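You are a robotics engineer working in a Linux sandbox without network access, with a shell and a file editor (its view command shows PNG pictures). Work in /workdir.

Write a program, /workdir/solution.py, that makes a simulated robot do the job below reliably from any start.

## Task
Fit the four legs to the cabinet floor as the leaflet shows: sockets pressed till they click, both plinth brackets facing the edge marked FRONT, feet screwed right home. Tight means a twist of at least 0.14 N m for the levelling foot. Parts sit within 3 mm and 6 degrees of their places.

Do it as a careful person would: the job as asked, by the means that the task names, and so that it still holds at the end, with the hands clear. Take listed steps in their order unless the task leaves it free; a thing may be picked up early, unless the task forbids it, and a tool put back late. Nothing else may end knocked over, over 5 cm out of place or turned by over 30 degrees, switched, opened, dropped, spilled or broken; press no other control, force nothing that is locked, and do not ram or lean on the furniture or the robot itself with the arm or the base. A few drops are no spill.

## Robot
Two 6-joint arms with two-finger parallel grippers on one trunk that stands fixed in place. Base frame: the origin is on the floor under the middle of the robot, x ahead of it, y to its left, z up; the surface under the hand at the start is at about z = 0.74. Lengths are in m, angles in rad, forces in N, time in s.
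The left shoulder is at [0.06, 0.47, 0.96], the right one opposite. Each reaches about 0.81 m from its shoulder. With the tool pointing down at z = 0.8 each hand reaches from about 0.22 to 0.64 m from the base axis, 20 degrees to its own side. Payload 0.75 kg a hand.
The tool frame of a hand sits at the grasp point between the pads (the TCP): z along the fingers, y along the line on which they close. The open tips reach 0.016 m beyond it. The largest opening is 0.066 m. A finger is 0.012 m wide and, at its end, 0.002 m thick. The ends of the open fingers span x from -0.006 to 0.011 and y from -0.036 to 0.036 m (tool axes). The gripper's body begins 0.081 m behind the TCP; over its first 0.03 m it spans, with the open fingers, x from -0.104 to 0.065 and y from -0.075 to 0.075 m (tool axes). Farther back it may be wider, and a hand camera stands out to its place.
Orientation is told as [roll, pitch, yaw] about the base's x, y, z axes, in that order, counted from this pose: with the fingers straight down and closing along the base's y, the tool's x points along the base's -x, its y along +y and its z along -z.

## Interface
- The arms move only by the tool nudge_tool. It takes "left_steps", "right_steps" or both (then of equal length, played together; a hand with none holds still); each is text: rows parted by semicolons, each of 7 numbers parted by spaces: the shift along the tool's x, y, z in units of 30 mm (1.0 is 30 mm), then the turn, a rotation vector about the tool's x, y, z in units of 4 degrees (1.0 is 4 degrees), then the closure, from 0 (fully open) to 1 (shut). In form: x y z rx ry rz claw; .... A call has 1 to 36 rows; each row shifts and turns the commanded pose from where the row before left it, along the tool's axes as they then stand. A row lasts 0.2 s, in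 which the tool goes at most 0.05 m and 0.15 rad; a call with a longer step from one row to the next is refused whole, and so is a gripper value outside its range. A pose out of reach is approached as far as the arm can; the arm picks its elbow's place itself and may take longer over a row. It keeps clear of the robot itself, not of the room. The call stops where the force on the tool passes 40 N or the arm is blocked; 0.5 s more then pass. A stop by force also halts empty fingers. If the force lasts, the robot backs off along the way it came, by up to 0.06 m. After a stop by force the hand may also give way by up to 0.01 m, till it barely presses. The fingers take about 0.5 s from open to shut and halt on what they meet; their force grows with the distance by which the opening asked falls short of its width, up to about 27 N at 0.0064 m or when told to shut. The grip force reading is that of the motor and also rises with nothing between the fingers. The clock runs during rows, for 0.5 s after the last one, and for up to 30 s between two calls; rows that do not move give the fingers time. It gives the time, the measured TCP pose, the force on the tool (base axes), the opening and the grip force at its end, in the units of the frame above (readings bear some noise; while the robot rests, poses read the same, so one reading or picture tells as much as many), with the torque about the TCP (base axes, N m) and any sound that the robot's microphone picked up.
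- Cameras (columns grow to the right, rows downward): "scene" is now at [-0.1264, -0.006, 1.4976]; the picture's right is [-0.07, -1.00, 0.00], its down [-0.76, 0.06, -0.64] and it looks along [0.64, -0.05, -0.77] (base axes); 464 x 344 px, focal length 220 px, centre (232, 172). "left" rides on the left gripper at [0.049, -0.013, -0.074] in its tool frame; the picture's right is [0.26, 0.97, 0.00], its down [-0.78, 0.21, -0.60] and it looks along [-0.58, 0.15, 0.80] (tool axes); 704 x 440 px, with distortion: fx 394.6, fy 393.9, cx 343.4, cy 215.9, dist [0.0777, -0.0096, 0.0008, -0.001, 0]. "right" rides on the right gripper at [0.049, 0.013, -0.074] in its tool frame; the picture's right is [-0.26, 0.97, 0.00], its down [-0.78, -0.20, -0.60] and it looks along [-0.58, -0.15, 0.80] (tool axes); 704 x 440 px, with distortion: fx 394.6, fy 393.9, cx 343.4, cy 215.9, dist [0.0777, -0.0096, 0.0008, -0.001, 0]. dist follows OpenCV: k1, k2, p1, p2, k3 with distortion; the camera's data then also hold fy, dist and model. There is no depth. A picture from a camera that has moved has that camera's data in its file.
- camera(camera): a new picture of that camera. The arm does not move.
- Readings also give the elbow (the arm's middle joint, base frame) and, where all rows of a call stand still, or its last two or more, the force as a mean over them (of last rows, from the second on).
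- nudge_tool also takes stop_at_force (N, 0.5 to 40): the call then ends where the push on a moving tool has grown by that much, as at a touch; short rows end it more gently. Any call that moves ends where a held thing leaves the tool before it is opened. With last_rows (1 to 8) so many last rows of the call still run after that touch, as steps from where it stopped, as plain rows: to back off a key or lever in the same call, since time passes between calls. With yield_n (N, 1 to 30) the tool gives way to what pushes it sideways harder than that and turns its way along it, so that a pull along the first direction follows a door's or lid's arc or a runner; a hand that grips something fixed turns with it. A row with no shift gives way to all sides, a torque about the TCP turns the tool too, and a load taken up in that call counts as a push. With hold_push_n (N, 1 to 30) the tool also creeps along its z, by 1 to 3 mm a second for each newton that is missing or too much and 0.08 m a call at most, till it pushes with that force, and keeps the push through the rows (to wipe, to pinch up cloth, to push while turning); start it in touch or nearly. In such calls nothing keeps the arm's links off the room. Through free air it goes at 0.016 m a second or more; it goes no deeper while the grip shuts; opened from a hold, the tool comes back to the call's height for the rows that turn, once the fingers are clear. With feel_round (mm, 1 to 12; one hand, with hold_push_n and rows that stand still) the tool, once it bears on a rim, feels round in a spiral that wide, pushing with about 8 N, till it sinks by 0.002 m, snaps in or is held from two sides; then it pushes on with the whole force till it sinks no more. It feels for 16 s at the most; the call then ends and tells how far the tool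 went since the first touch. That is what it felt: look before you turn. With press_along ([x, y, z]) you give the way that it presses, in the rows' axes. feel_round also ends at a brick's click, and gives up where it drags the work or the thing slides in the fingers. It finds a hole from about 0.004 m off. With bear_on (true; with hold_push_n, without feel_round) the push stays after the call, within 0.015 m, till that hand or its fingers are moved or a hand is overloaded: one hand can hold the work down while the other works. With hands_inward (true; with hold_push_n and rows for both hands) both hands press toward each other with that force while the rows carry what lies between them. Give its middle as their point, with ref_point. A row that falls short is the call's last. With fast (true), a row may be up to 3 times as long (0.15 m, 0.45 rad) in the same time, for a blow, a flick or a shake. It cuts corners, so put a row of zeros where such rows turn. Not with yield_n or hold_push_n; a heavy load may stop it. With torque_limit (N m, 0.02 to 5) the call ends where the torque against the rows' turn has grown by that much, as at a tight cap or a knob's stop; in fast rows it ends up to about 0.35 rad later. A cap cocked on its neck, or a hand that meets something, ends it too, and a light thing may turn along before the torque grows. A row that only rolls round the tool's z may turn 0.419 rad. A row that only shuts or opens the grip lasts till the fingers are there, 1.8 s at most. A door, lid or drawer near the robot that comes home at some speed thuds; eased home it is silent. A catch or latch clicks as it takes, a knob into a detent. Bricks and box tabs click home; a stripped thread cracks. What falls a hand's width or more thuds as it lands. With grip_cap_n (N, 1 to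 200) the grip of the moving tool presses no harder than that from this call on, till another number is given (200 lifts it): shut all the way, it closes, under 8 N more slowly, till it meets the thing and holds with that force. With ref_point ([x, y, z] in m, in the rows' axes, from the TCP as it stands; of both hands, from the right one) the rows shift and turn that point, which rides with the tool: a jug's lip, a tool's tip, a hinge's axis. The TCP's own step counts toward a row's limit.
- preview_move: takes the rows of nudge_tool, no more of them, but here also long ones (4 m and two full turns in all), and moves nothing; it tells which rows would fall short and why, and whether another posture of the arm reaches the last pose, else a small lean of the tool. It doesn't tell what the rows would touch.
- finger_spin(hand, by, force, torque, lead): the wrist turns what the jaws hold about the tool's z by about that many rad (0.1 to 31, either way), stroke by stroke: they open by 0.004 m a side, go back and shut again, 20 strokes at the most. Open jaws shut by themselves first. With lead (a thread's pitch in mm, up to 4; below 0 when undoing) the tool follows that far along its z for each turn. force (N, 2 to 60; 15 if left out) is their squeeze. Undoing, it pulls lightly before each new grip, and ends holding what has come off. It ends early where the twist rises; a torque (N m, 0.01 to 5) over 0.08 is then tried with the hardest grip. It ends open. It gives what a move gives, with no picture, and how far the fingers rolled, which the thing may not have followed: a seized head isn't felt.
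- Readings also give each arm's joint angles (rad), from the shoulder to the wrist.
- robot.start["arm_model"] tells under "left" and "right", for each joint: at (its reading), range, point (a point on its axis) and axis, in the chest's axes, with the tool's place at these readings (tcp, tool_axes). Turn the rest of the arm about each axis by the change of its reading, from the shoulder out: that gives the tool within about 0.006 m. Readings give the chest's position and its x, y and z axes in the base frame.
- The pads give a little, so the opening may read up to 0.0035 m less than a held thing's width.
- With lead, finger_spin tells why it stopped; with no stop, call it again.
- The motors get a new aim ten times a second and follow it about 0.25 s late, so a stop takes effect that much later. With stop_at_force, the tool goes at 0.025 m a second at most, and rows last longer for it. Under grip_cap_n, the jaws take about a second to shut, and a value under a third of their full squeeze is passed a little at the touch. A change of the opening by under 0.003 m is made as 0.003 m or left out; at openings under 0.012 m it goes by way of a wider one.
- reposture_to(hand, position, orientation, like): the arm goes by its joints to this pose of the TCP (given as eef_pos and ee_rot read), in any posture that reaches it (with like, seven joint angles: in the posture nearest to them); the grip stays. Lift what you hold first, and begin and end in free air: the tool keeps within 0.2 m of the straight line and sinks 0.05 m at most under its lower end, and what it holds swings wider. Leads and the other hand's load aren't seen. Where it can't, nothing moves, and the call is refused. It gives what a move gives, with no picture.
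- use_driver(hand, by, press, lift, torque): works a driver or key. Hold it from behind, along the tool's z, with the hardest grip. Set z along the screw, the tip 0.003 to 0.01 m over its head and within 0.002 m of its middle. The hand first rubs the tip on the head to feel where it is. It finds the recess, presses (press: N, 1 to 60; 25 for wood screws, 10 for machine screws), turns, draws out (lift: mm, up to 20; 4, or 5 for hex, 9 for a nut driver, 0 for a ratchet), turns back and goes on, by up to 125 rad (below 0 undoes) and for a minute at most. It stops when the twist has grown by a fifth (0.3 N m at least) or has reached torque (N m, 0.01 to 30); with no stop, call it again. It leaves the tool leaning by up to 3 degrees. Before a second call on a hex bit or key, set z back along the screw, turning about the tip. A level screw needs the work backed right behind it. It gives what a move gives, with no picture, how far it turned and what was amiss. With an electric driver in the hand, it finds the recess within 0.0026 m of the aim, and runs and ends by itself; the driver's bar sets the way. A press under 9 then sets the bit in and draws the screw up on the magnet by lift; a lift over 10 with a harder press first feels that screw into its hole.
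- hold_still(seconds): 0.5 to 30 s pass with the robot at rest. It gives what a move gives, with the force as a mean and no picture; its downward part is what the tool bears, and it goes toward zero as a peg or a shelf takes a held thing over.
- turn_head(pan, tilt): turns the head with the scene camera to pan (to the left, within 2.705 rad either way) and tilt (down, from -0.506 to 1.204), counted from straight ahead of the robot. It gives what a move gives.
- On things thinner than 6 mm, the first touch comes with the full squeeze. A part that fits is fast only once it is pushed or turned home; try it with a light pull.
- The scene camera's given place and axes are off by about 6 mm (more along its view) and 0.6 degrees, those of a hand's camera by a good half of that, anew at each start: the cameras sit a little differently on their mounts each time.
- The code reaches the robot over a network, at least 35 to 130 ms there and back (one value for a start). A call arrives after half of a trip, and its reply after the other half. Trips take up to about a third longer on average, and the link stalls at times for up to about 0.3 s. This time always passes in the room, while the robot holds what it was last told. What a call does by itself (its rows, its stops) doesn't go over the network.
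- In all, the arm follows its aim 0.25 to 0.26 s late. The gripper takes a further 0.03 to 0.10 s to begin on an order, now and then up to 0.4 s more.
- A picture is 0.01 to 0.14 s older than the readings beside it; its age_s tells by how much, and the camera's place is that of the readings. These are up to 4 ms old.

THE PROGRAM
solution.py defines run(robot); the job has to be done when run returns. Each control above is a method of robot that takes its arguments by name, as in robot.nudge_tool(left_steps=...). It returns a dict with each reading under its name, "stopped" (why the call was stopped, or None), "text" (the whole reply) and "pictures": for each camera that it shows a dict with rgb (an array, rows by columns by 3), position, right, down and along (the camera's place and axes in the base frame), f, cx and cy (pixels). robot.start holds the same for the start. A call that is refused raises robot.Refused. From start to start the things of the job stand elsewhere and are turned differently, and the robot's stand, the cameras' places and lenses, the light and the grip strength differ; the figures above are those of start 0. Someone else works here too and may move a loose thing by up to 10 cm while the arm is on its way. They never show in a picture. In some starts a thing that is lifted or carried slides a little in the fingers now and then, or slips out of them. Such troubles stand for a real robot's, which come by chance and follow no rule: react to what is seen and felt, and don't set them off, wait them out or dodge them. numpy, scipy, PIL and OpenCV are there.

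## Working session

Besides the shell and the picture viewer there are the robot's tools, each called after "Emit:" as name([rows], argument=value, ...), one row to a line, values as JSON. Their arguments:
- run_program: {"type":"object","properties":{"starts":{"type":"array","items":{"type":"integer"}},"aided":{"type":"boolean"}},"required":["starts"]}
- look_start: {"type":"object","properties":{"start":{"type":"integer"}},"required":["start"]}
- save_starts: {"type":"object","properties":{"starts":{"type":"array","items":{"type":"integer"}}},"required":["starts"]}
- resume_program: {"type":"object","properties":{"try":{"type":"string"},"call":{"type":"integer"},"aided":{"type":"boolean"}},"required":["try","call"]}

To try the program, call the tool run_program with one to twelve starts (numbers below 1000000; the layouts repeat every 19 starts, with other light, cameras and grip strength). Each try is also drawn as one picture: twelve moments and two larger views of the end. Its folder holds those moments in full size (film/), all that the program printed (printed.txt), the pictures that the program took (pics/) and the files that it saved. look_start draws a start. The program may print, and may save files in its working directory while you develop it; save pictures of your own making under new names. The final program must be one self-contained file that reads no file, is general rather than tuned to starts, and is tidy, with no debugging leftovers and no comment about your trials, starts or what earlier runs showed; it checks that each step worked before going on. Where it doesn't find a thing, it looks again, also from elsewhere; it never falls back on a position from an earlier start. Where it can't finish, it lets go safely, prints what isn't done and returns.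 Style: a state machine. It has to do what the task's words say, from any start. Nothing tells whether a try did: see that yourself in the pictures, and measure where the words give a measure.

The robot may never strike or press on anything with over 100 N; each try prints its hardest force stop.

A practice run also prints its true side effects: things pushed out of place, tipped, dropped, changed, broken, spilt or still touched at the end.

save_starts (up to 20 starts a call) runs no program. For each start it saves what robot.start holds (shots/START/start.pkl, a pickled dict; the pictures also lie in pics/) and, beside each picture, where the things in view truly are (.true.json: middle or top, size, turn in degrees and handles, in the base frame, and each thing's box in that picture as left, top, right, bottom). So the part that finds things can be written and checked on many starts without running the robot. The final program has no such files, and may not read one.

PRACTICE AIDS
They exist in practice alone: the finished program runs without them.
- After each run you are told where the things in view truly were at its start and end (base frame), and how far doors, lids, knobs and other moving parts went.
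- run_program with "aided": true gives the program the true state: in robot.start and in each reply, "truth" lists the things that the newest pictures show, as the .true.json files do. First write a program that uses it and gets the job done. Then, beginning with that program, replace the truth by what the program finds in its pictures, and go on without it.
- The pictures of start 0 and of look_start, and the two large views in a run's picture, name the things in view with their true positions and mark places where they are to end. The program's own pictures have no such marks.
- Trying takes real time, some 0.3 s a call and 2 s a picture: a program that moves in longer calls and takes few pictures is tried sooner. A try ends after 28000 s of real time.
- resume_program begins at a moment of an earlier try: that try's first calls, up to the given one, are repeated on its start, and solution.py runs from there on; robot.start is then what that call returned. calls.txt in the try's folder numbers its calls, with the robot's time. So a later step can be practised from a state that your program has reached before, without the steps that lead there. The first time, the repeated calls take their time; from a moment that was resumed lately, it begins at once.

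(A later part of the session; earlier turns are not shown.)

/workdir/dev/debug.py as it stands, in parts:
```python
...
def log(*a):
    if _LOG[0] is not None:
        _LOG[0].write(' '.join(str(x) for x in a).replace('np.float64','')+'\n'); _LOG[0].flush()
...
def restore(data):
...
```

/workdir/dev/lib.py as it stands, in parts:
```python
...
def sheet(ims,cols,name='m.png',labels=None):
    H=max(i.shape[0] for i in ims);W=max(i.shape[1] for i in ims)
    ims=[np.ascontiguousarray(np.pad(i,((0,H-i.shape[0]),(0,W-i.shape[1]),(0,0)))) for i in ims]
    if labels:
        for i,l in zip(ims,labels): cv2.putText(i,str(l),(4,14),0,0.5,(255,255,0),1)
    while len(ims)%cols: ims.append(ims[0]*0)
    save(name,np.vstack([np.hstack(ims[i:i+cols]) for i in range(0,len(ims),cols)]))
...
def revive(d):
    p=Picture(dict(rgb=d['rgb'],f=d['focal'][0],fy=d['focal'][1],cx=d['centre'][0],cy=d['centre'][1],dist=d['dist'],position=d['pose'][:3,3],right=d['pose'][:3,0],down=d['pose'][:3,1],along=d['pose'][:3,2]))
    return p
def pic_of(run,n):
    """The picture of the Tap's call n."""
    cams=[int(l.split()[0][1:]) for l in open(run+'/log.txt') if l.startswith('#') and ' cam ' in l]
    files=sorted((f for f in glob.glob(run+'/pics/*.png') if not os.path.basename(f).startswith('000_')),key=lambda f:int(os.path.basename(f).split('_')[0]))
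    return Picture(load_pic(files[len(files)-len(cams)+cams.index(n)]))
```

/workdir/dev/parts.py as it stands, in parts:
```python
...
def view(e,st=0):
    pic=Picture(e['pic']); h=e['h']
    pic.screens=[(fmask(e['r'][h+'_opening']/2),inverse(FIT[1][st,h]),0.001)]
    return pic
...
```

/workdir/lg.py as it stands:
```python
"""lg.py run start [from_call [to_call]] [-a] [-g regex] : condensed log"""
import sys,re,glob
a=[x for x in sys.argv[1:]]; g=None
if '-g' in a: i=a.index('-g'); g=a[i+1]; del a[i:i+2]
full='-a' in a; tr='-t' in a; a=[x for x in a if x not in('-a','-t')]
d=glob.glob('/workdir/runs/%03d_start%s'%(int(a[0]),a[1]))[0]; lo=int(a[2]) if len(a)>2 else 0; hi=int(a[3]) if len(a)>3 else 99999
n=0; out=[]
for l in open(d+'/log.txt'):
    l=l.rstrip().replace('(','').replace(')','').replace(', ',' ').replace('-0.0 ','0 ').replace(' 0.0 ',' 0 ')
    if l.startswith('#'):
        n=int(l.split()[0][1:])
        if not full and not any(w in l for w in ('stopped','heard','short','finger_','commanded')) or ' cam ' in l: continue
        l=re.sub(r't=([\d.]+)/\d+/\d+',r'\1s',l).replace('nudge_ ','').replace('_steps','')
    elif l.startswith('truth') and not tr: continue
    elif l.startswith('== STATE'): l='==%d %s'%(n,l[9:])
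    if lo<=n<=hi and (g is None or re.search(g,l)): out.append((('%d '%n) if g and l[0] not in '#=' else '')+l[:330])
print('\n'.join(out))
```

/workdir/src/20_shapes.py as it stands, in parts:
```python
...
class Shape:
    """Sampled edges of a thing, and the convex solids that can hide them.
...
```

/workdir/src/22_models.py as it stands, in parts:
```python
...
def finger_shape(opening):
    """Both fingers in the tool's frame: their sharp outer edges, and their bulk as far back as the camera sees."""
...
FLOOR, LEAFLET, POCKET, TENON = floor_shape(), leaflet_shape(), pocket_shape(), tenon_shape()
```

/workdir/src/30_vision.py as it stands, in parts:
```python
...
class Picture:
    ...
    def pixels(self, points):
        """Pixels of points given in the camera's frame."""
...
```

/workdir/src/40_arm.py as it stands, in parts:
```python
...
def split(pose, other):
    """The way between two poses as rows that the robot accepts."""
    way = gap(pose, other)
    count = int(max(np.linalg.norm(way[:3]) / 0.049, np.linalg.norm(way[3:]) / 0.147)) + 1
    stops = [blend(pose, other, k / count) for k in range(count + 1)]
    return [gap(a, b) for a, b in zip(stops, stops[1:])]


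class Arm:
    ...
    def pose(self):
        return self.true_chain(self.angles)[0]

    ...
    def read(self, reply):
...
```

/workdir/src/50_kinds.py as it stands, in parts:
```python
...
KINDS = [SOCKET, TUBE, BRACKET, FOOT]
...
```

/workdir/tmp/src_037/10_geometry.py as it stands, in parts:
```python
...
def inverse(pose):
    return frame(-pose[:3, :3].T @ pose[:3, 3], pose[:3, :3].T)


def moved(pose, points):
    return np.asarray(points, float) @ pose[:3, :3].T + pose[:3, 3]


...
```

View /workdir/runs/039_start39/film.png

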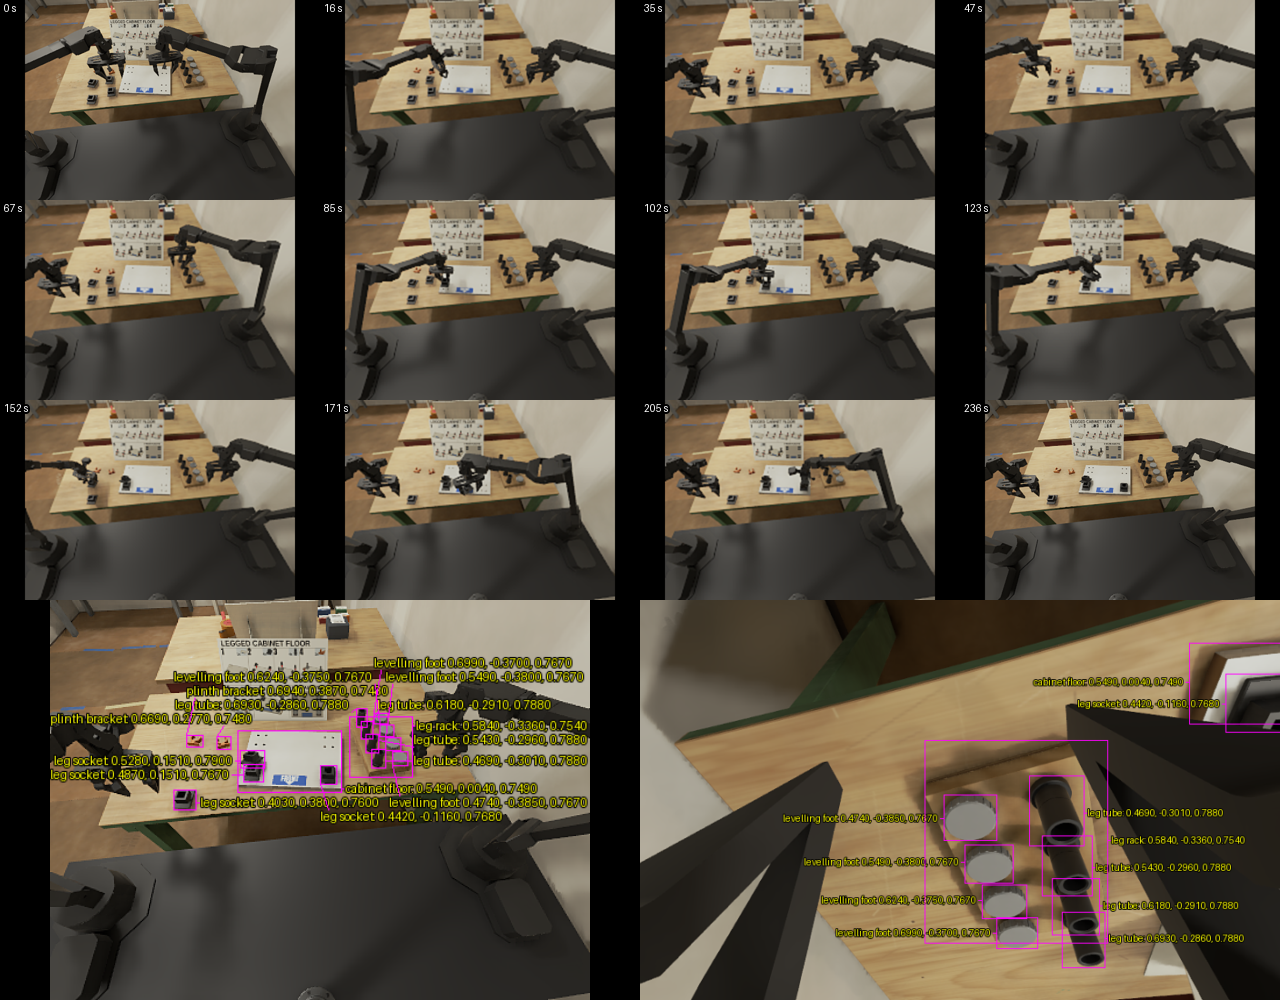

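```bash
cd /workdir && for s in 40 41 42; do echo "--- $s"; python3 lg.py 39 $s -t -g 'CHAOS|SETBACK|^stock|chosen|^== ?[0-9]* ?(recover|search)|confirm' | awk -v s=$s '{print}' | cut -c1-170 | sed -n '15,200p' | grep -v 'floor is not\|come along' | head -48; done
```

```text
--- 40
42 stock tube True 0.8 172 [0.6753 -0.3145 0.7704 0 0.0]
42 stock tube True 0.84 109 [0.4549 -0.2705 0.7704 0 0.0]
44 stock tube True 0.79 189 [0.5295 -0.2856 0.7704 0 0.0]
44 stock tube True 0.8 167 [0.6753 -0.3152 0.7704 0 0.0]
==44 search None None None
44 chosen socket left 0.6 [0.4416 0.2516 0.7514 4.8 0.0] tilt 0 tool 0
47 confirm socket 0.89 213 [-0.1 -0.8 0 0.0 0 0.3]
54 CHAOS dropped socket 5 [0.4688 0.1513 0.8128 -82.0 179.3]
==55 recover socket left -1 1
55 SETBACK a socket slipped out
==56 search socket left -1 1
58 stock socket False 0.69 136 [0.3309 0.2753 0.7686 -89.3 107.5]
58 chosen socket left 0.6 [0.5562 0.2862 0.7514 6.3 0.0] tilt 0 tool 0
60 confirm socket 0.09 10 [-0.4 -19.8 0 0.0 0 1.6]
60 SETBACK a socket is not where it was
==60 search socket left -1 1
62 stock socket False 0.82 218 [0.5825 0.2146 0.7514 7.2 0.0]
62 stock socket False 0.8 227 [0.4657 0.2399 0.7514 19.9 0.0]
62 stock socket False 0.83 225 [0.5855 0.2139 0.7467 -172.2 0.6]
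62 chosen socket left 0.7 [0.4657 0.2399 0.7514 19.9 0.0] tilt 0 tool 0
64 confirm socket 0.92 233 [0.8 -0.5 0 0.0 0 0.1]
88 chosen socket left 10.4 [0.5855 0.2139 0.7467 -172.2 0.6] tilt 22 tool 22
90 confirm socket 0.94 188 [1.8 -0.7 0 0 0 -0.1]
105 chosen socket right 3.4 [0.4682 -0.0151 0.7694 132.7 0.0] tilt 8 tool 8
108 confirm socket 0.85 199 [1.5 -2.1 0 0.0 0 -0.3]
108 SETBACK a socket needs another grip
108 chosen socket right 3.7 [0.4688 -0.0126 0.7694 132.4 0.0] tilt 15 tool 15
110 confirm socket 0.87 191 [0 -0.1 0 0.0 0 0.0]
121 CHAOS dropped socket 6 [0.4719 -0.1407 0.8225 88.1 165.1]
==122 recover socket right -1 -1
122 SETBACK a socket slipped out
==123 search socket right -1 -1
123 chosen socket left 10.6 [0.539 0.4073 0.7514 4.1 0.0] tilt 15 tool 15
126 confirm socket 0.94 221 [1.4 -1.0 0 0.0 0 -0.2]
141 chosen socket right 3.4 [0.4701 -0.0168 0.7692 -47.3 0.0] tilt 8 tool 8
144 confirm socket 0.87 199 [-1.1 2.2 0 0.0 0 -0.2]
144 SETBACK a socket needs another grip
144 chosen socket right 3.7 [0.471 -0.0145 0.7692 -47.5 0.0] tilt 15 tool 15
146 confirm socket 0.87 189 [-0.1 -0.5 0 0.0 0 0.1]
171 SETBACK a socket did not enter its seat
183 chosen socket right 1.8 [0.4675 -0.0481 0.7687 -47.4 0.0] tilt 8 tool 8
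185 confirm socket 0.87 178 [0.9 -1.1 0 0.0 0 -0.2]
232 chosen socket left 0.8 [0.4409 0.4007 0.7514 9.4 0.0] tilt 0 tool 0
235 confirm socket 0.8 218 [0.8 -0.7 0 0.0 0 -0.3]
262 chosen socket left inf [0.3309 0.2753 0.7686 -89.3 107.5] tilt 0 tool 108
--- 41
40 stock tube True 0.7 149 [0.5287 -0.2863 0.7699 0 0.0]
42 stock tube True 0.82 195 [0.6788 -0.2889 0.7699 0 0.0]
42 stock tube True 0.74 183 [0.6033 -0.288 0.7699 0 0.0]
42 stock tube True 0.85 139 [0.4526 -0.2856 0.7699 0 0.0]
==42 search None None None
42 chosen socket left 0.9 [0.5761 0.2557 0.7509 -6.8 0.0] tilt 0 tool 0
44 confirm socket 0.88 209 [2.5 0.5 0 0.0 0 0.6]
52 CHAOS dropped socket 5 [0.5238 0.1717 0.8161 149.8 179.7]
==53 recover socket left -1 1
53 SETBACK a socket slipped out
==54 search socket left -1 1
56 stock socket False 0.7 191 [0.5863 0.2522 0.7509 -1.0 0.0]
56 stock socket False 0.68 106 [0.4388 0.3903 0.7737 -95.5 125.6]
56 chosen socket left 0.3 [0.4271 0.2749 0.7509 5.6 0.0] tilt 0 tool 0
58 confirm socket 0.79 201 [0.6 -0.2 0 0.0 0 0.8]
81 chosen socket left 9.8 [0.5863 0.2522 0.7509 -1.0 0.0] tilt 15 tool 15
83 confirm socket 0.86 174 [1.7 0 0.0 0 0.0 -0.1]
98 chosen socket right 3.1 [0.4452 -0.0022 0.7687 -44.9 0.0] tilt 8 tool 8
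101 confirm socket 0.87 188 [-1.0 0.5 0 0.0 0 -0.1]
108 CHAOS dropped socket 8 [0.4753 -0.0728 0.8219 62.7 173.2]
==109 recover socket right -1 -1
109 SETBACK a socket slipped out
==110 search socket right -1 -1
110 chosen socket left 9.8 [0.5718 0.3564 0.7509 4.1 0.0] tilt 15 tool 15
113 confirm socket 0.92 204 [2.8 0.5 0 0.0 0 -0.4]
129 chosen socket right 3.1 [0.4484 -0.0051 0.7688 -44.9 0.0] tilt 8 tool 8
132 confirm socket 0.13 40 [-0.6 20.4 0 0.0 0 2.9]
132 SETBACK a socket is not where it was
==132 search socket right None
134 stock socket False 0.82 119 [0.4059 0.0879 0.7985 -168.7 126.2]
134 chosen socket right 22.5 [0.4059 0.0879 0.7985 -168.7 126.2] tilt 79 tool 47
136 confirm socket 0.15 32 [2.3 1.9 -3.3 3.7 0.3 2.7]
136 SETBACK a socket is not where it was
==136 search socket right None
139 stock socket False 0.74 175 [0.4008 0.0922 0.8002 -159.8 128.8]
139 chosen socket right 23.0 [0.4008 0.0922 0.8002 -159.8 128.8] tilt 79 tool 50
142 confirm socket 0.24 69 [-3.1 4.0 4.2 0.5 0 0.4]
142 SETBACK a socket is not where it was
==142 search socket right None
147 stock socket False 0.7 137 [0.4262 -0.0133 0.7916 -164.2 125.6]
147 chosen socket left 23.1 [0.4262 -0.0133 0.7916 -164.2 125.6] tilt 71 tool 55
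150 confirm socket 0.39 49 [3.5 8.5 -4.9 5.8 0 4.1]
150 SETBACK a socket is not where it was
==150 search socket left None
153 stock socket False 0.78 156 [0.4009 0.0857 0.8009 -169.1 131.0]
153 stock socket False 0.74 170 [0.432 -0.0426 0.7914 -159.8 129.4]
153 stock socket False 0.79 160 [0.4445 -0.0563 0.781 -148.2 129.5]
153 chosen socket right 24.6 [0.4445 -0.0563 0.781 -148.2 129.5] tilt 85 tool 47
--- 42
44 stock tube True 0.83 196 [0.5474 -0.2658 0.7713 0 0.0]
==44 search None None None
82 stock bracket False 0.76 120 [0.7055 0.3618 0.7413 -33.4 0.0]
82 chosen socket left 0.3 [0.4509 0.2593 0.7523 2.1 0.0] tilt 0 tool 0
84 confirm socket 0.74 182 [-0.2 -0.7 0 0.0 0 0.8]
91 CHAOS dropped socket 5 [0.4766 0.1724 0.8161 -88.2 179.6]
==92 recover socket left -1 1
92 SETBACK a socket slipped out
==93 search socket left -1 1
95 stock socket False 0.74 191 [0.4181 0.3867 0.7523 156.4 0.0]
97 stock socket False 0.8 186 [0.5818 0.2788 0.7523 0.7 0.0]
97 stock socket False 0.82 216 [0.5892 0.2793 0.7453 0.1 0.5]
97 stock socket False 0.73 83 [0.4768 0.2362 0.7576 137.5 170.0]
97 chosen socket left 0.8 [0.5892 0.2793 0.7453 0.1 0.5] tilt 8 tool 8
99 confirm socket 0.88 197 [-6.9 0.3 0.1 0 0 -0.0]
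107 SETBACK the fingers did not get hold of a socket
==107 search socket left -1 1
109 stock socket False 0.79 178 [0.5819 0.2805 0.7523 0.3 0.0]
109 stock socket False 0.79 97 [0.4167 0.3859 0.7523 156.8 0.0]
109 stock socket False 0.74 75 [0.4766 0.2466 0.7689 148.2 172.2]
109 stock socket False 0.72 102 [0.5597 0.2782 0.776 -16.2 159.5]
109 stock bracket False 0.77 136 [0.6892 0.2725 0.7413 10.8 0.0]
109 stock bracket False 0.72 127 [0.481 0.2114 0.779 -97.3 100.9]
109 chosen socket left 1.0 [0.5656 0.3987 0.7523 165.3 0.0] tilt 0 tool 0
111 confirm socket 0.75 190 [-1.0 -0.7 0 0.0 0 -1.9]
138 chosen socket left 10.9 [0.4167 0.3859 0.7523 156.8 0.0] tilt 15 tool 15
140 confirm socket 0.94 200 [-1.7 -0.9 0 0.0 0 0.3]
150 CHAOS dropped socket 5 [0.4622 -0.0042 0.8189 -37.8 165.1]
==151 recover socket left None
151 SETBACK a socket slipped out
==152 search socket left None
155 stock socket False 0.74 225 [0.4309 0.0166 0.7591 171.5 19.9]
155 stock socket False 0.75 225 [0.4304 0.0166 0.7597 -8.5 19.8]
155 chosen socket right 2.5 [0.4304 0.0166 0.7597 -8.5 19.8] tilt 8 tool 21
157 confirm socket 0.81 200 [-0.4 0.8 0.2 0.1 0 0.2]
201 chosen socket left 42.5 [0.5597 0.2782 0.776 -16.2 159.5] tilt 170 tool 11
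204 confirm socket 0.45 37 [-15.6 -3.8 -6.0 1.4 0.2 -3.9]
204 SETBACK a socket is not where it was
==204 search socket left -1 -1
206 stock socket False 0.85 190 [0.5817 0.2806 0.7518 0.6 0.0]
206 stock socket False 0.75 170 [0.4865 0.2456 0.7518 170.5 0.0]
206 stock socket False 0.72 84 [0.5506 0.2777 0.7768 -100.4 167.0]
206 chosen socket left 9.9 [0.4865 0.2456 0.7518 170.5 0.0] tilt 22 tool 22
208 confirm socket 0.79 175 [-2.3 -0.6 0 0.0 0 -0.0]
208 SETBACK a socket needs another grip
208 chosen socket left 40.1 [0.5506 0.2777 0.7768 -100.4 167.0] tilt 176 tool 16
210 confirm socket 0.33 29 [-20.5 -4.3 -3.8 0.3 0.4 -2.1]
210 SETBACK a socket is not where it was
```

```bash
cd /workdir && python3 lg.py 39 42 -t -g 'CHAOS|recover' | cut -c1-200; grep -A1 'STATE search' runs/039_start42/log.txt | grep truth | cut -c1-400 | tail -7; cat dev/lib.py; cat mont.py; ls runs/039_start42/pics | sed -n '1,8p'; python3 -c "
import json;print(json.dumps(json.load(open('shots/0/pics/000_left.true.json')))[:900])"
```

```text
91 CHAOS dropped socket 5 [0.4766 0.1724 0.8161 -88.2 179.6]
==92 recover socket left -1 1
150 CHAOS dropped socket 5 [0.4622 -0.0042 0.8189 -37.8 165.1]
==151 recover socket left None
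295 CHAOS dropped tube 2 [0.3981 -0.2688 0.8785 8.7 179.9]
==296 recover tube right -1 -1
364 CHAOS dropped tube 6 [0.4964 -0.2244 0.8948 41.6 171.1]
==365 recover tube right None
504 CHAOS dropped bracket 9 [0.612 0.2379 0.8951 -6.4 156.7]
==505 recover bracket left None
652 CHAOS dropped foot 8 [0.4565 -0.2644 0.8983 41.6 172.9]
==653 recover foot right None
669 CHAOS dropped foot 4 [0.4002 -0.0609 0.8667 88.7 172.8]
==670 recover foot right None
truth [('socket', 0.488, 0.246, 0.76, -10.0, 0), ('socket', 0.329, -0.16, 0.768, 2.0, 0), ('socket', 0.583, 0.281, 0.76, 0.0, 0), ('socket', 0.32, 0.11, 0.768, 182.0, 1)]
truth [('socket', 0.488, 0.246, 0.76, -10.0, 0), ('socket', 0.329, -0.16, 0.768, 2.0, 0), ('socket', 0.583, 0.281, 0.76, 0.0, 0), ('socket', 0.32, 0.11, 0.768, 182.0, 1)]
truth [('g tube', 0.394, -0.272, 0.788, 2.0, 0), ('g tube', 0.472, -0.268, 0.788, 2.0, 0), ('g tube', 0.547, -0.265, 0.788, 2.0, 0), ('g tube', 0.622, -0.262, 0.788, 2.0, 0)]
truth [('g tube', 0.328, -0.16, 0.807, 2.0, 0), ('g tube', 0.498, -0.154, 0.806, 2.0, 0), ('g tube', 0.525, -0.249, 0.81, 9.0, 0), ('g tube', 0.622, -0.262, 0.788, 2.0, 0)]
truth [('racket', 0.691, 0.242, 0.748, -4.0, 180), ('racket', 0.31, 0.111, 0.807, 3.0, 1)]
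truth [('g foot', 0.495, -0.155, 0.842, 1.0, 0), ('g foot', 0.475, -0.291, 0.787, 24.0, 59), ('g foot', 0.55, -0.349, 0.767, 2.0, 0), ('g foot', 0.625, -0.346, 0.767, 2.0, 0)]
truth [('g foot', 0.495, -0.155, 0.842, 1.0, 0), ('g foot', 0.474, -0.291, 0.787, 24.0, 59), ('g foot', 0.419, -0.107, 0.779, 75.0, 0), ('g foot', 0.624, -0.347, 0.767, 2.0, 0)]
import glob, os, sys, pickle, json, time
import numpy as np, cv2
from scipy.spatial import ConvexHull
from scipy.spatial.transform import Rotation
from scipy.optimize import least_squares
np.set_printoptions(precision=4,suppress=True,linewidth=170)
for _f in sorted(glob.glob('/workdir/src/[0-9]*.py')):
    exec(compile(open(_f).read(),_f,'exec'),globals())
    if _f.endswith('10_geometry.py'): exec(open('/workdir/dev/debug.py').read(),globals())
def save(n,rgb): cv2.imwrite('/workdir/tmp/'+n,np.ascontiguousarray(rgb[...,::-1]))
def readpose(r,h): return frame(r[h+'_eef_pos'],Rotation.from_euler('xyz',r[h+'_ee_rot']).as_matrix()@TOOL_DOWN)
def draw(pic,items,scale=1,gamma=0.6,flip=True):
    im=(255*(pic.rgb/255.)**gamma).astype(np.uint8)
    im=cv2.resize(im,None,fx=scale,fy=scale,interpolation=cv2.INTER_CUBIC)
    for shape,pose,*col in items:
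        o=Outline(pic,shape,pose)
        for p,s in zip(o.pixels,o.sides):
            q=(p+0.5)*scale-0.5
            cv2.circle(im,(int(q[0]*16),int(q[1]*16)),int(12*max(1,scale/2)),col[0] if col else ((255,0,0) if s else (0,255,255)),-1,cv2.LINE_AA,4)
    return np.ascontiguousarray(im[::-1,::-1]) if flip else im
def sheet(ims,cols,name='m.png',labels=None):
    H=max(i.shape[0] for i in ims);W=max(i.shape[1] for i in ims)
    ims=[np.ascontiguousarray(np.pad(i,((0,H-i.shape[0]),(0,W-i.shape[1]),(0,0)))) for i in ims]
    if labels:
        for i,l in zip(ims,labels): cv2.putText(i,str(l),(4,14),0,0.5,(255,255,0),1)
    while len(ims)%cols: ims.append(ims[0]*0)
    save(name,np.vstack([np.hstack(ims[i:i+cols]) for i in range(0,len(ims),cols)]))
def start(i): return pickle.load(open(f'/workdir/shots/{i}/start.pkl','rb'))
def truth(i):
    th={}
    for c in ['scene','left','right']:
        for t in json.load(open(f'/workdir/shots/{i}/pics/000_{c}.true.json'))['things']:
            th[(t['name'],tuple(t['centre']))]=t
    return list(th.values())
def calibrate(build,params,free,views,sigma,iters=4,reach=3,pri=0.003):
    """views: list of [picture, pose]; fits the free params of build(params) with a pose per view."""
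    params=dict(params); p0=dict(params)
    for it in range(iters):
        shape=build(**params); alt=[build(**{**params,k:params[k]+1e-5}) for k in free]
        H=np.eye(len(free))/pri**2; g=np.array([p0[k]-params[k] for k in free])/pri**2; rs=[]
        for v in views:
            pic=v[0]; f=refine(pic,shape,v[1],doubt_of(sigma),reaches=(5,3,2) if it==0 else (3,2)); v[1]=pose=f.pose
            o=Outline(pic,shape,pose)
            if len(o.points)<8: continue
            off,w=find_edges(pic,shape.colour,o,reach)
            px,J=pose_slopes(pic,pose,o.points,o.normals)
            eye=inverse(pose)[:3,3]
            A=np.stack([np.sum((pic.pixels(moved(pose,a.samples(eye)[0][o.index]))-px)*o.normals,1)/1e-5 for a in alt],1)
            w=w/(1+(off/(0.5*reach))**2)**2
            Hjj=J.T@(J*w[:,None])+np.diag(sigma**-2.); Hja=J.T@(A*w[:,None])
            H+=A.T@(A*w[:,None])-Hja.T@np.linalg.solve(Hjj,Hja); g+=A.T@(w*off)-Hja.T@np.linalg.solve(Hjj,J.T@(w*off))
            rs.append(np.sqrt((w*off**2).sum()/w.sum()))
        d=np.linalg.solve(H,g)
        for k,x in zip(free,d): params[k]+=x
    sd=np.sqrt(np.diag(np.linalg.inv(H)))
    print('rms %.2f'%np.mean(rs),' '.join('%s=%.2f(%.2f)'%(k,params[k]*1e3,s*1e3) for k,s in zip(free,sd)))
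    return params
def load_pic(path):
    d=json.load(open(path[:-4]+'.json')); d['rgb']=cv2.imread(path)[...,::-1]; return d

def revive(d):
    p=Picture(dict(rgb=d['rgb'],f=d['focal'][0],fy=d['focal'][1],cx=d['centre'][0],cy=d['centre'][1],dist=d['dist'],position=d['pose'][:3,3],right=d['pose'][:3,0],down=d['pose'][:3,1],along=d['pose'][:3,2]))
    return p
def pic_of(run,n):
    """The picture of the Tap's call n."""
    cams=[int(l.split()[0][1:]) for l in open(run+'/log.txt') if l.startswith('#') and ' cam ' in l]
    files=sorted((f for f in glob.glob(run+'/pics/*.png') if not os.path.basename(f).startswith('000_')),key=lambda f:int(os.path.basename(f).split('_')[0]))
    return Picture(load_pic(files[len(files)-len(cams)+cams.index(n)]))
import sys,cv2,numpy as np
# usage: mont.py out cols scale flip files...
out,cols,sc,flip=sys.argv[1],int(sys.argv[2]),float(sys.argv[3]),int(sys.argv[4])
ims=[]
for f in sys.argv[5:]:
    im=cv2.imread(f)
    if flip: im=im[::-1,::-1]
    im=cv2.resize(im,None,fx=sc,fy=sc,interpolation=cv2.INTER_CUBIC if sc>1 else cv2.INTER_AREA)
    cv2.putText(im,f.split('/')[-1][:-4],(4,14),0,0.5,(0,255,255),1)
    ims.append(im)
H=max(i.shape[0] for i in ims);W=max(i.shape[1] for i in ims)
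ims=[np.pad(i,((0,H-i.shape[0]),(0,W-i.shape[1]),(0,0))) for i in ims]
while len(ims)%cols: ims.append(ims[0]*0)
cv2.imwrite(out,np.vstack([np.hstack(ims[i:i+cols]) for i in range(0,len(ims),cols)]))
000_left.json
000_left.png
000_right.json
000_right.png
000_scene.json
000_scene.png
003_scene.json
003_scene.png
{"time_s": 0.0, "things": [{"name": "cabinet floor", "centre": [0.504, -0.067, 0.749], "size": [0.364, 0.28, 0.018], "yaw": -87.0, "tilt": 0, "foot_top_z": [0.74, 0.758], "box": [-36, -21, 289, 287]}, {"name": "leg tube", "centre": [0.407, -0.402, 0.788], "size": [0.04, 0.04, 0.085], "yaw": -68.0, "tilt": 0, "foot_top_z": [0.746, 0.831]}, {"name": "leg tube", "centre": [0.477, -0.374, 0.788], "size": [0.04, 0.04, 0.085], "yaw": -68.0, "tilt": 0, "foot_top_z": [0.746, 0.831]}, {"name": "leg tube", "centre": [0.546, -0.346, 0.788], "size": [0.04, 0.04, 0.085], "yaw": -68.0, "tilt": 0, "foot_top_z": [0.746, 0.831]}, {"name": "leg tube", "centre": [0.616, -0.318, 0.788], "size": [0.04, 0.04, 0.085], "yaw": -68.0, "tilt": 0, "foot_top_z": [0.746, 0.831]}, {"name": "plinth bracket", "centre": [0.632, 0.228, 0.748], "size": [0.048, 0.047, 0.016], "yaw": -60.0, "tilt": 0, "foot_top_z": [0.74, 0.
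```

```bash
cd /workdir && cat > tmp/v1.py <<'EOF'
exec(open('/workdir/dev/lib.py').read())
import re
def cams(run,lo,n):
    c=[int(l.split()[0][1:]) for l in open(run+'/log.txt') if l.startswith('#') and ' cam ' in l]
    return [x for x in c if x>lo][:n]
ims=[];lab=[]
for run,lo,n in [('039_start39',87,2),('039_start41',132,1),('039_start42',152,1),('039_start42',366,1),('039_start42',506,1),('039_start42',654,1),('039_start42',671,1),('039_start40',56,1)]:
    for c in cams('runs/'+run,lo,n):
        p=pic_of('runs/'+run,c); ims.append(cv2.resize(p.rgb[::-1,::-1].astype(np.uint8),None,fx=0.7,fy=0.7,interpolation=cv2.INTER_AREA)); lab.append(run+' %d'%c)
sheet(ims,3,labels=lab)
EOF
python3 tmp/v1.py
```

```text
(no output)
```

View /workdir/tmp/m.png

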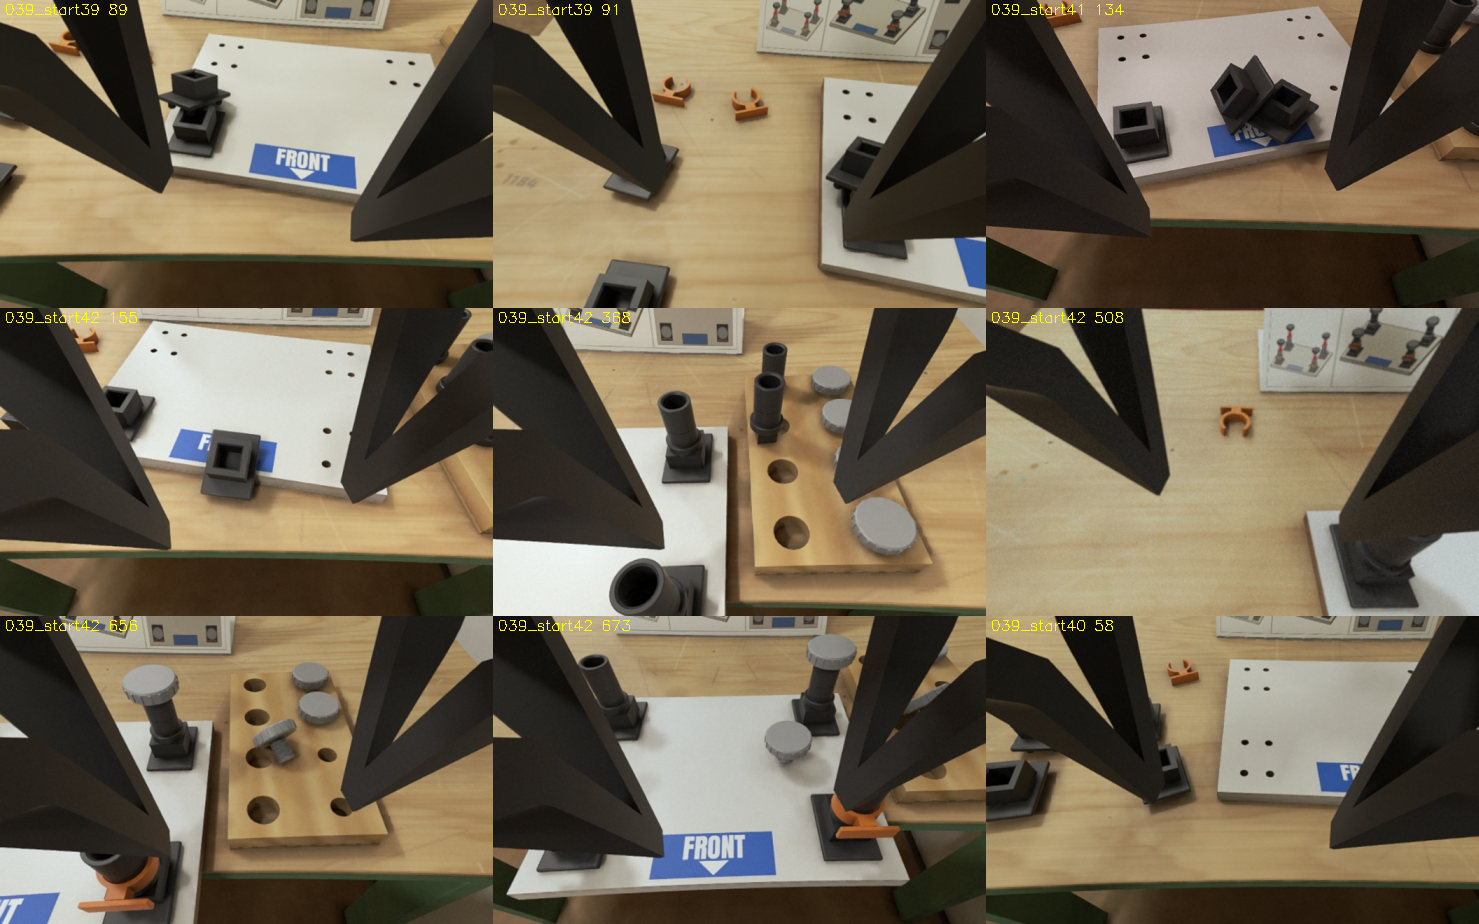

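```bash
cd /workdir && cat > tmp/v2.py <<'EOF'
exec(open('/workdir/dev/lib.py').read())
# colour statistics from the stock pictures of earlier runs
def silhouette(pic,shape,pose):
    m=np.zeros(pic.rgb.shape[:2],np.uint8)
    for c in shape.corners:
        if len(c)>2: cv2.fillConvexPoly(m,cv2.convexHull(np.rint(pic.pixels(moved(pose,c))).astype(np.int32)),1)
    return m
out={}
for run in sorted(glob.glob('runs/038_*')+glob.glob('runs/039_*')):
    k=sorted(glob.glob(run+'/k*_job.pkl'))[0]; job=restore(pickle.load(open(k,'rb'))[1]); b=job.bench
    for f in sorted(glob.glob(run+'/k*_stock.pkl'))[:8]:
        if f>k: continue
        d,floor,scr=pickle.load(open(f,'rb')); pic=revive(d); view=inverse(pic.pose)
        rgb=cv2.GaussianBlur(pic.rgb,(0,0),1.2)
        fing=cv2.dilate(silhouette(pic,finger_shape(0.066),scr),np.ones((15,15)))
        ms={k.name:sum(silhouette(pic,p.kind.shape,view@p.pose) for p in b.parts if p.kind is k)>0 for k in KINDS}
        allm=cv2.dilate(np.uint8(sum(ms.values())>0),np.ones((9,9)))
        fl=cv2.erode(silhouette(pic,FLOOR,view@floor),np.ones((9,9)))&(1-allm)&(1-fing)
        side='L' if pic.pose[1,3]>0 else 'R'; o=out.setdefault((run[-7:],side),{})
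        o.setdefault('floor',[]).append(rgb[fl>0])
        T=Shape('x'); T.corners.append(np.array([(x,y,0.74) for x in (b.edge+0.02,0.72) for y in (-0.5,0.5)]))
        tb=silhouette(pic,T,view)&(1-allm)&(1-fing)&(1-cv2.dilate(silhouette(pic,FLOOR,view@floor),np.ones((9,9))))
        o.setdefault('wood',[]).append(rgb[tb>0])
        for n,m in ms.items():
            others=cv2.dilate(np.uint8(sum(v for kk,v in ms.items() if kk!=n)>0),np.ones((7,7)))
            top=m if n not in('tube','foot') else m
            o.setdefault(n,[]).append(rgb[(cv2.erode(np.uint8(m),np.ones((7,7) if n!='bracket' else (4,4)))&(1-fing)&(1-others))>0])
for key,o in out.items():
    o={k:np.vstack(v) for k,v in o.items()}
    w=np.median(o['floor'],0); s='%s %s white %s|'%(*key,w.astype(int))
    for n,v in o.items():
        if len(v)<200: continue
        v=(v+4)/(w+4); pc=lambda a:'/'.join('%d'%x for x in 100*np.percentile(a,(4,50,96)))
        s+=' %s max %s b/r %s'%(n[:3],pc(v.max(1)),pc(v[:,2]/v[:,0]))+(' g/r '+pc(v[:,1]/v[:,0]) if n in('wood','bracket') else '')+';'
    print(s)
EOF
python3 tmp/v2.py
```

```text
start27 L white [192 199 193]| flo max 20/100/102 b/r 85/100/100; woo max 31/97/108 b/r 56/69/76 g/r 78/88/92; soc max 5/27/55 b/r 70/94/98; bra max 40/78/107 b/r 21/31/52 g/r 52/59/75;
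start27 R white [216 205 188]| flo max 20/100/113 b/r 74/99/138; woo max 27/88/98 b/r 42/62/73 g/r 71/84/91; tub max 8/23/55 b/r 55/81/95; foo max 32/70/75 b/r 62/97/98;
start29 L white [175 174 167]| flo max 12/100/108 b/r 67/99/101; woo max 21/94/106 b/r 41/68/80 g/r 71/87/91; soc max 4/30/53 b/r 66/100/103; bra max 44/68/106 b/r 21/30/52 g/r 52/58/73;
start29 R white [184 180 170]| flo max 16/100/105 b/r 84/100/101; woo max 17/85/102 b/r 40/63/86 g/r 71/83/97; tub max 6/20/44 b/r 59/82/100; foo max 31/67/75 b/r 69/101/102;
start38 L white [184 174 157]| flo max 15/100/105 b/r 81/99/101; woo max 30/95/106 b/r 60/67/73 g/r 80/86/90; soc max 4/26/52 b/r 69/97/102; bra max 38/66/105 b/r 18/29/54 g/r 50/58/73;
start38 R white [198 196 183]| flo max 17/100/104 b/r 86/100/107; woo max 24/84/93 b/r 42/63/82 g/r 72/83/94; tub max 11/20/59 b/r 56/80/98; foo max 45/67/70 b/r 98/101/102;
start53 L white [197 198 191]| flo max 33/100/120 b/r 91/101/103; woo max 27/92/100 b/r 44/72/80 g/r 73/89/93; soc max 6/30/52 b/r 75/100/103; bra max 44/74/100 b/r 21/33/55 g/r 52/61/77;
start53 R white [218 220 216]| flo max 18/100/103 b/r 76/100/102; woo max 27/83/94 b/r 42/63/87 g/r 71/85/110; tub max 10/24/71 b/r 56/84/98; foo max 35/73/76 b/r 61/100/101;
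start39 L white [209 209 195]| flo max 23/100/103 b/r 77/99/101; woo max 23/92/98 b/r 39/69/77 g/r 70/88/92; soc max 4/31/55 b/r 69/97/100; bra max 41/67/101 b/r 21/33/56 g/r 52/62/77;
start39 R white [232 238 226]| flo max 13/100/112 b/r 75/99/102; woo max 24/82/94 b/r 42/62/82 g/r 71/84/94; tub max 3/21/40 b/r 64/81/100; foo max 33/72/76 b/r 79/99/100;
start40 L white [169 168 157]| flo max 23/100/104 b/r 79/99/101; woo max 21/89/102 b/r 36/66/74 g/r 69/86/91; soc max 4/29/53 b/r 71/99/103; bra max 41/68/104 b/r 18/28/50 g/r 51/58/72;
start40 R white [181 177 162]| flo max 21/100/110 b/r 77/100/105; woo max 19/61/86 b/r 34/59/84 g/r 68/81/109; tub max 3/18/38 b/r 60/82/102; foo max 32/60/65 b/r 82/100/101;
start41 L white [194 190 183]| flo max 26/100/113 b/r 82/101/103; woo max 24/93/106 b/r 43/70/81 g/r 72/88/93; soc max 4/32/57 b/r 74/102/106; bra max 43/72/106 b/r 22/35/57 g/r 52/61/77;
start41 R white [191 179 170]| flo max 16/100/105 b/r 80/99/101; woo max 18/78/100 b/r 41/62/86 g/r 70/83/107; tub max 6/21/51 b/r 59/83/100; foo max 32/68/73 b/r 69/101/102;
start42 L white [172 177 174]| flo max 25/100/105 b/r 76/99/101; woo max 23/94/105 b/r 37/67/76 g/r 68/87/92; soc max 5/32/54 b/r 72/96/100; bra max 43/72/102 b/r 20/32/52 g/r 51/60/75;
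start42 R white [213 215 208]| flo max 23/100/116 b/r 75/100/105; woo max 23/74/91 b/r 37/58/76 g/r 68/81/89; tub max 3/20/39 b/r 63/80/96; foo max 35/68/73 b/r 83/96/97;
```

```bash
cd /workdir && cp -r src tmp/src_038 && cat > tmp/v3.py <<'EOF'
exec(open('/workdir/dev/lib.py').read())
def cams(run,lo,n):
    c=[int(l.split()[0][1:]) for l in open(run+'/log.txt') if l.startswith('#') and ' cam ' in l]
    return [x for x in c if x>lo][:n]
W={'39':[(209,209,195),(232,238,226)],'40':[(169,168,157),(181,177,162)],'41':[(194,190,183),(191,179,170)],'42':[(172,177,174),(213,215,208)]}
def tinted(p,white,colour):
    small=cv2.resize(cv2.GaussianBlur(p.rgb,(0,0),1.2),tuple(p.size//2),interpolation=cv2.INTER_AREA)
    r,g,b=((small+4)/(np.array(white)+4)).transpose(2,0,1)
    if colour=='orange': return (g<0.68*r)&(b<0.5*r)&(r>0.3)
    if colour=='grey': return (g>0.25)&(g<0.82)&(b>0.82*r)&(b<1.15*r)
    return (r<0.55)&(b>(0.45+0.7*r)*r)&(b<1.25*r+0.02)
ims=[];lab=[]
for run,lo,n,col in [('039_start39',87,2,'black'),('039_start41',132,1,'black'),('039_start42',152,1,'black'),('039_start42',366,1,'black'),('039_start42',506,1,'orange'),('039_start42',654,1,'grey'),('039_start42',671,1,'grey'),('039_start40',56,1,'black')]:
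    for c in cams('runs/'+run,lo,n):
        p=pic_of('runs/'+run,c); side='right' in [l for l in open('runs/'+run+'/log.txt') if l.startswith('#%d '%c)][0]
        m=tinted(p,W[run[-2:]][side],col); im=cv2.resize(p.rgb,tuple(p.size//2),interpolation=cv2.INTER_AREA); im[m]=0.5*im[m]+(127,0,127)
        ims.append(cv2.resize(im[::-1,::-1].astype(np.uint8),None,fx=1.3,fy=1.3)); lab.append(run+' %d'%c)
sheet(ims,3,labels=lab)
EOF
python3 tmp/v3.py
```

```text
(no output)
```

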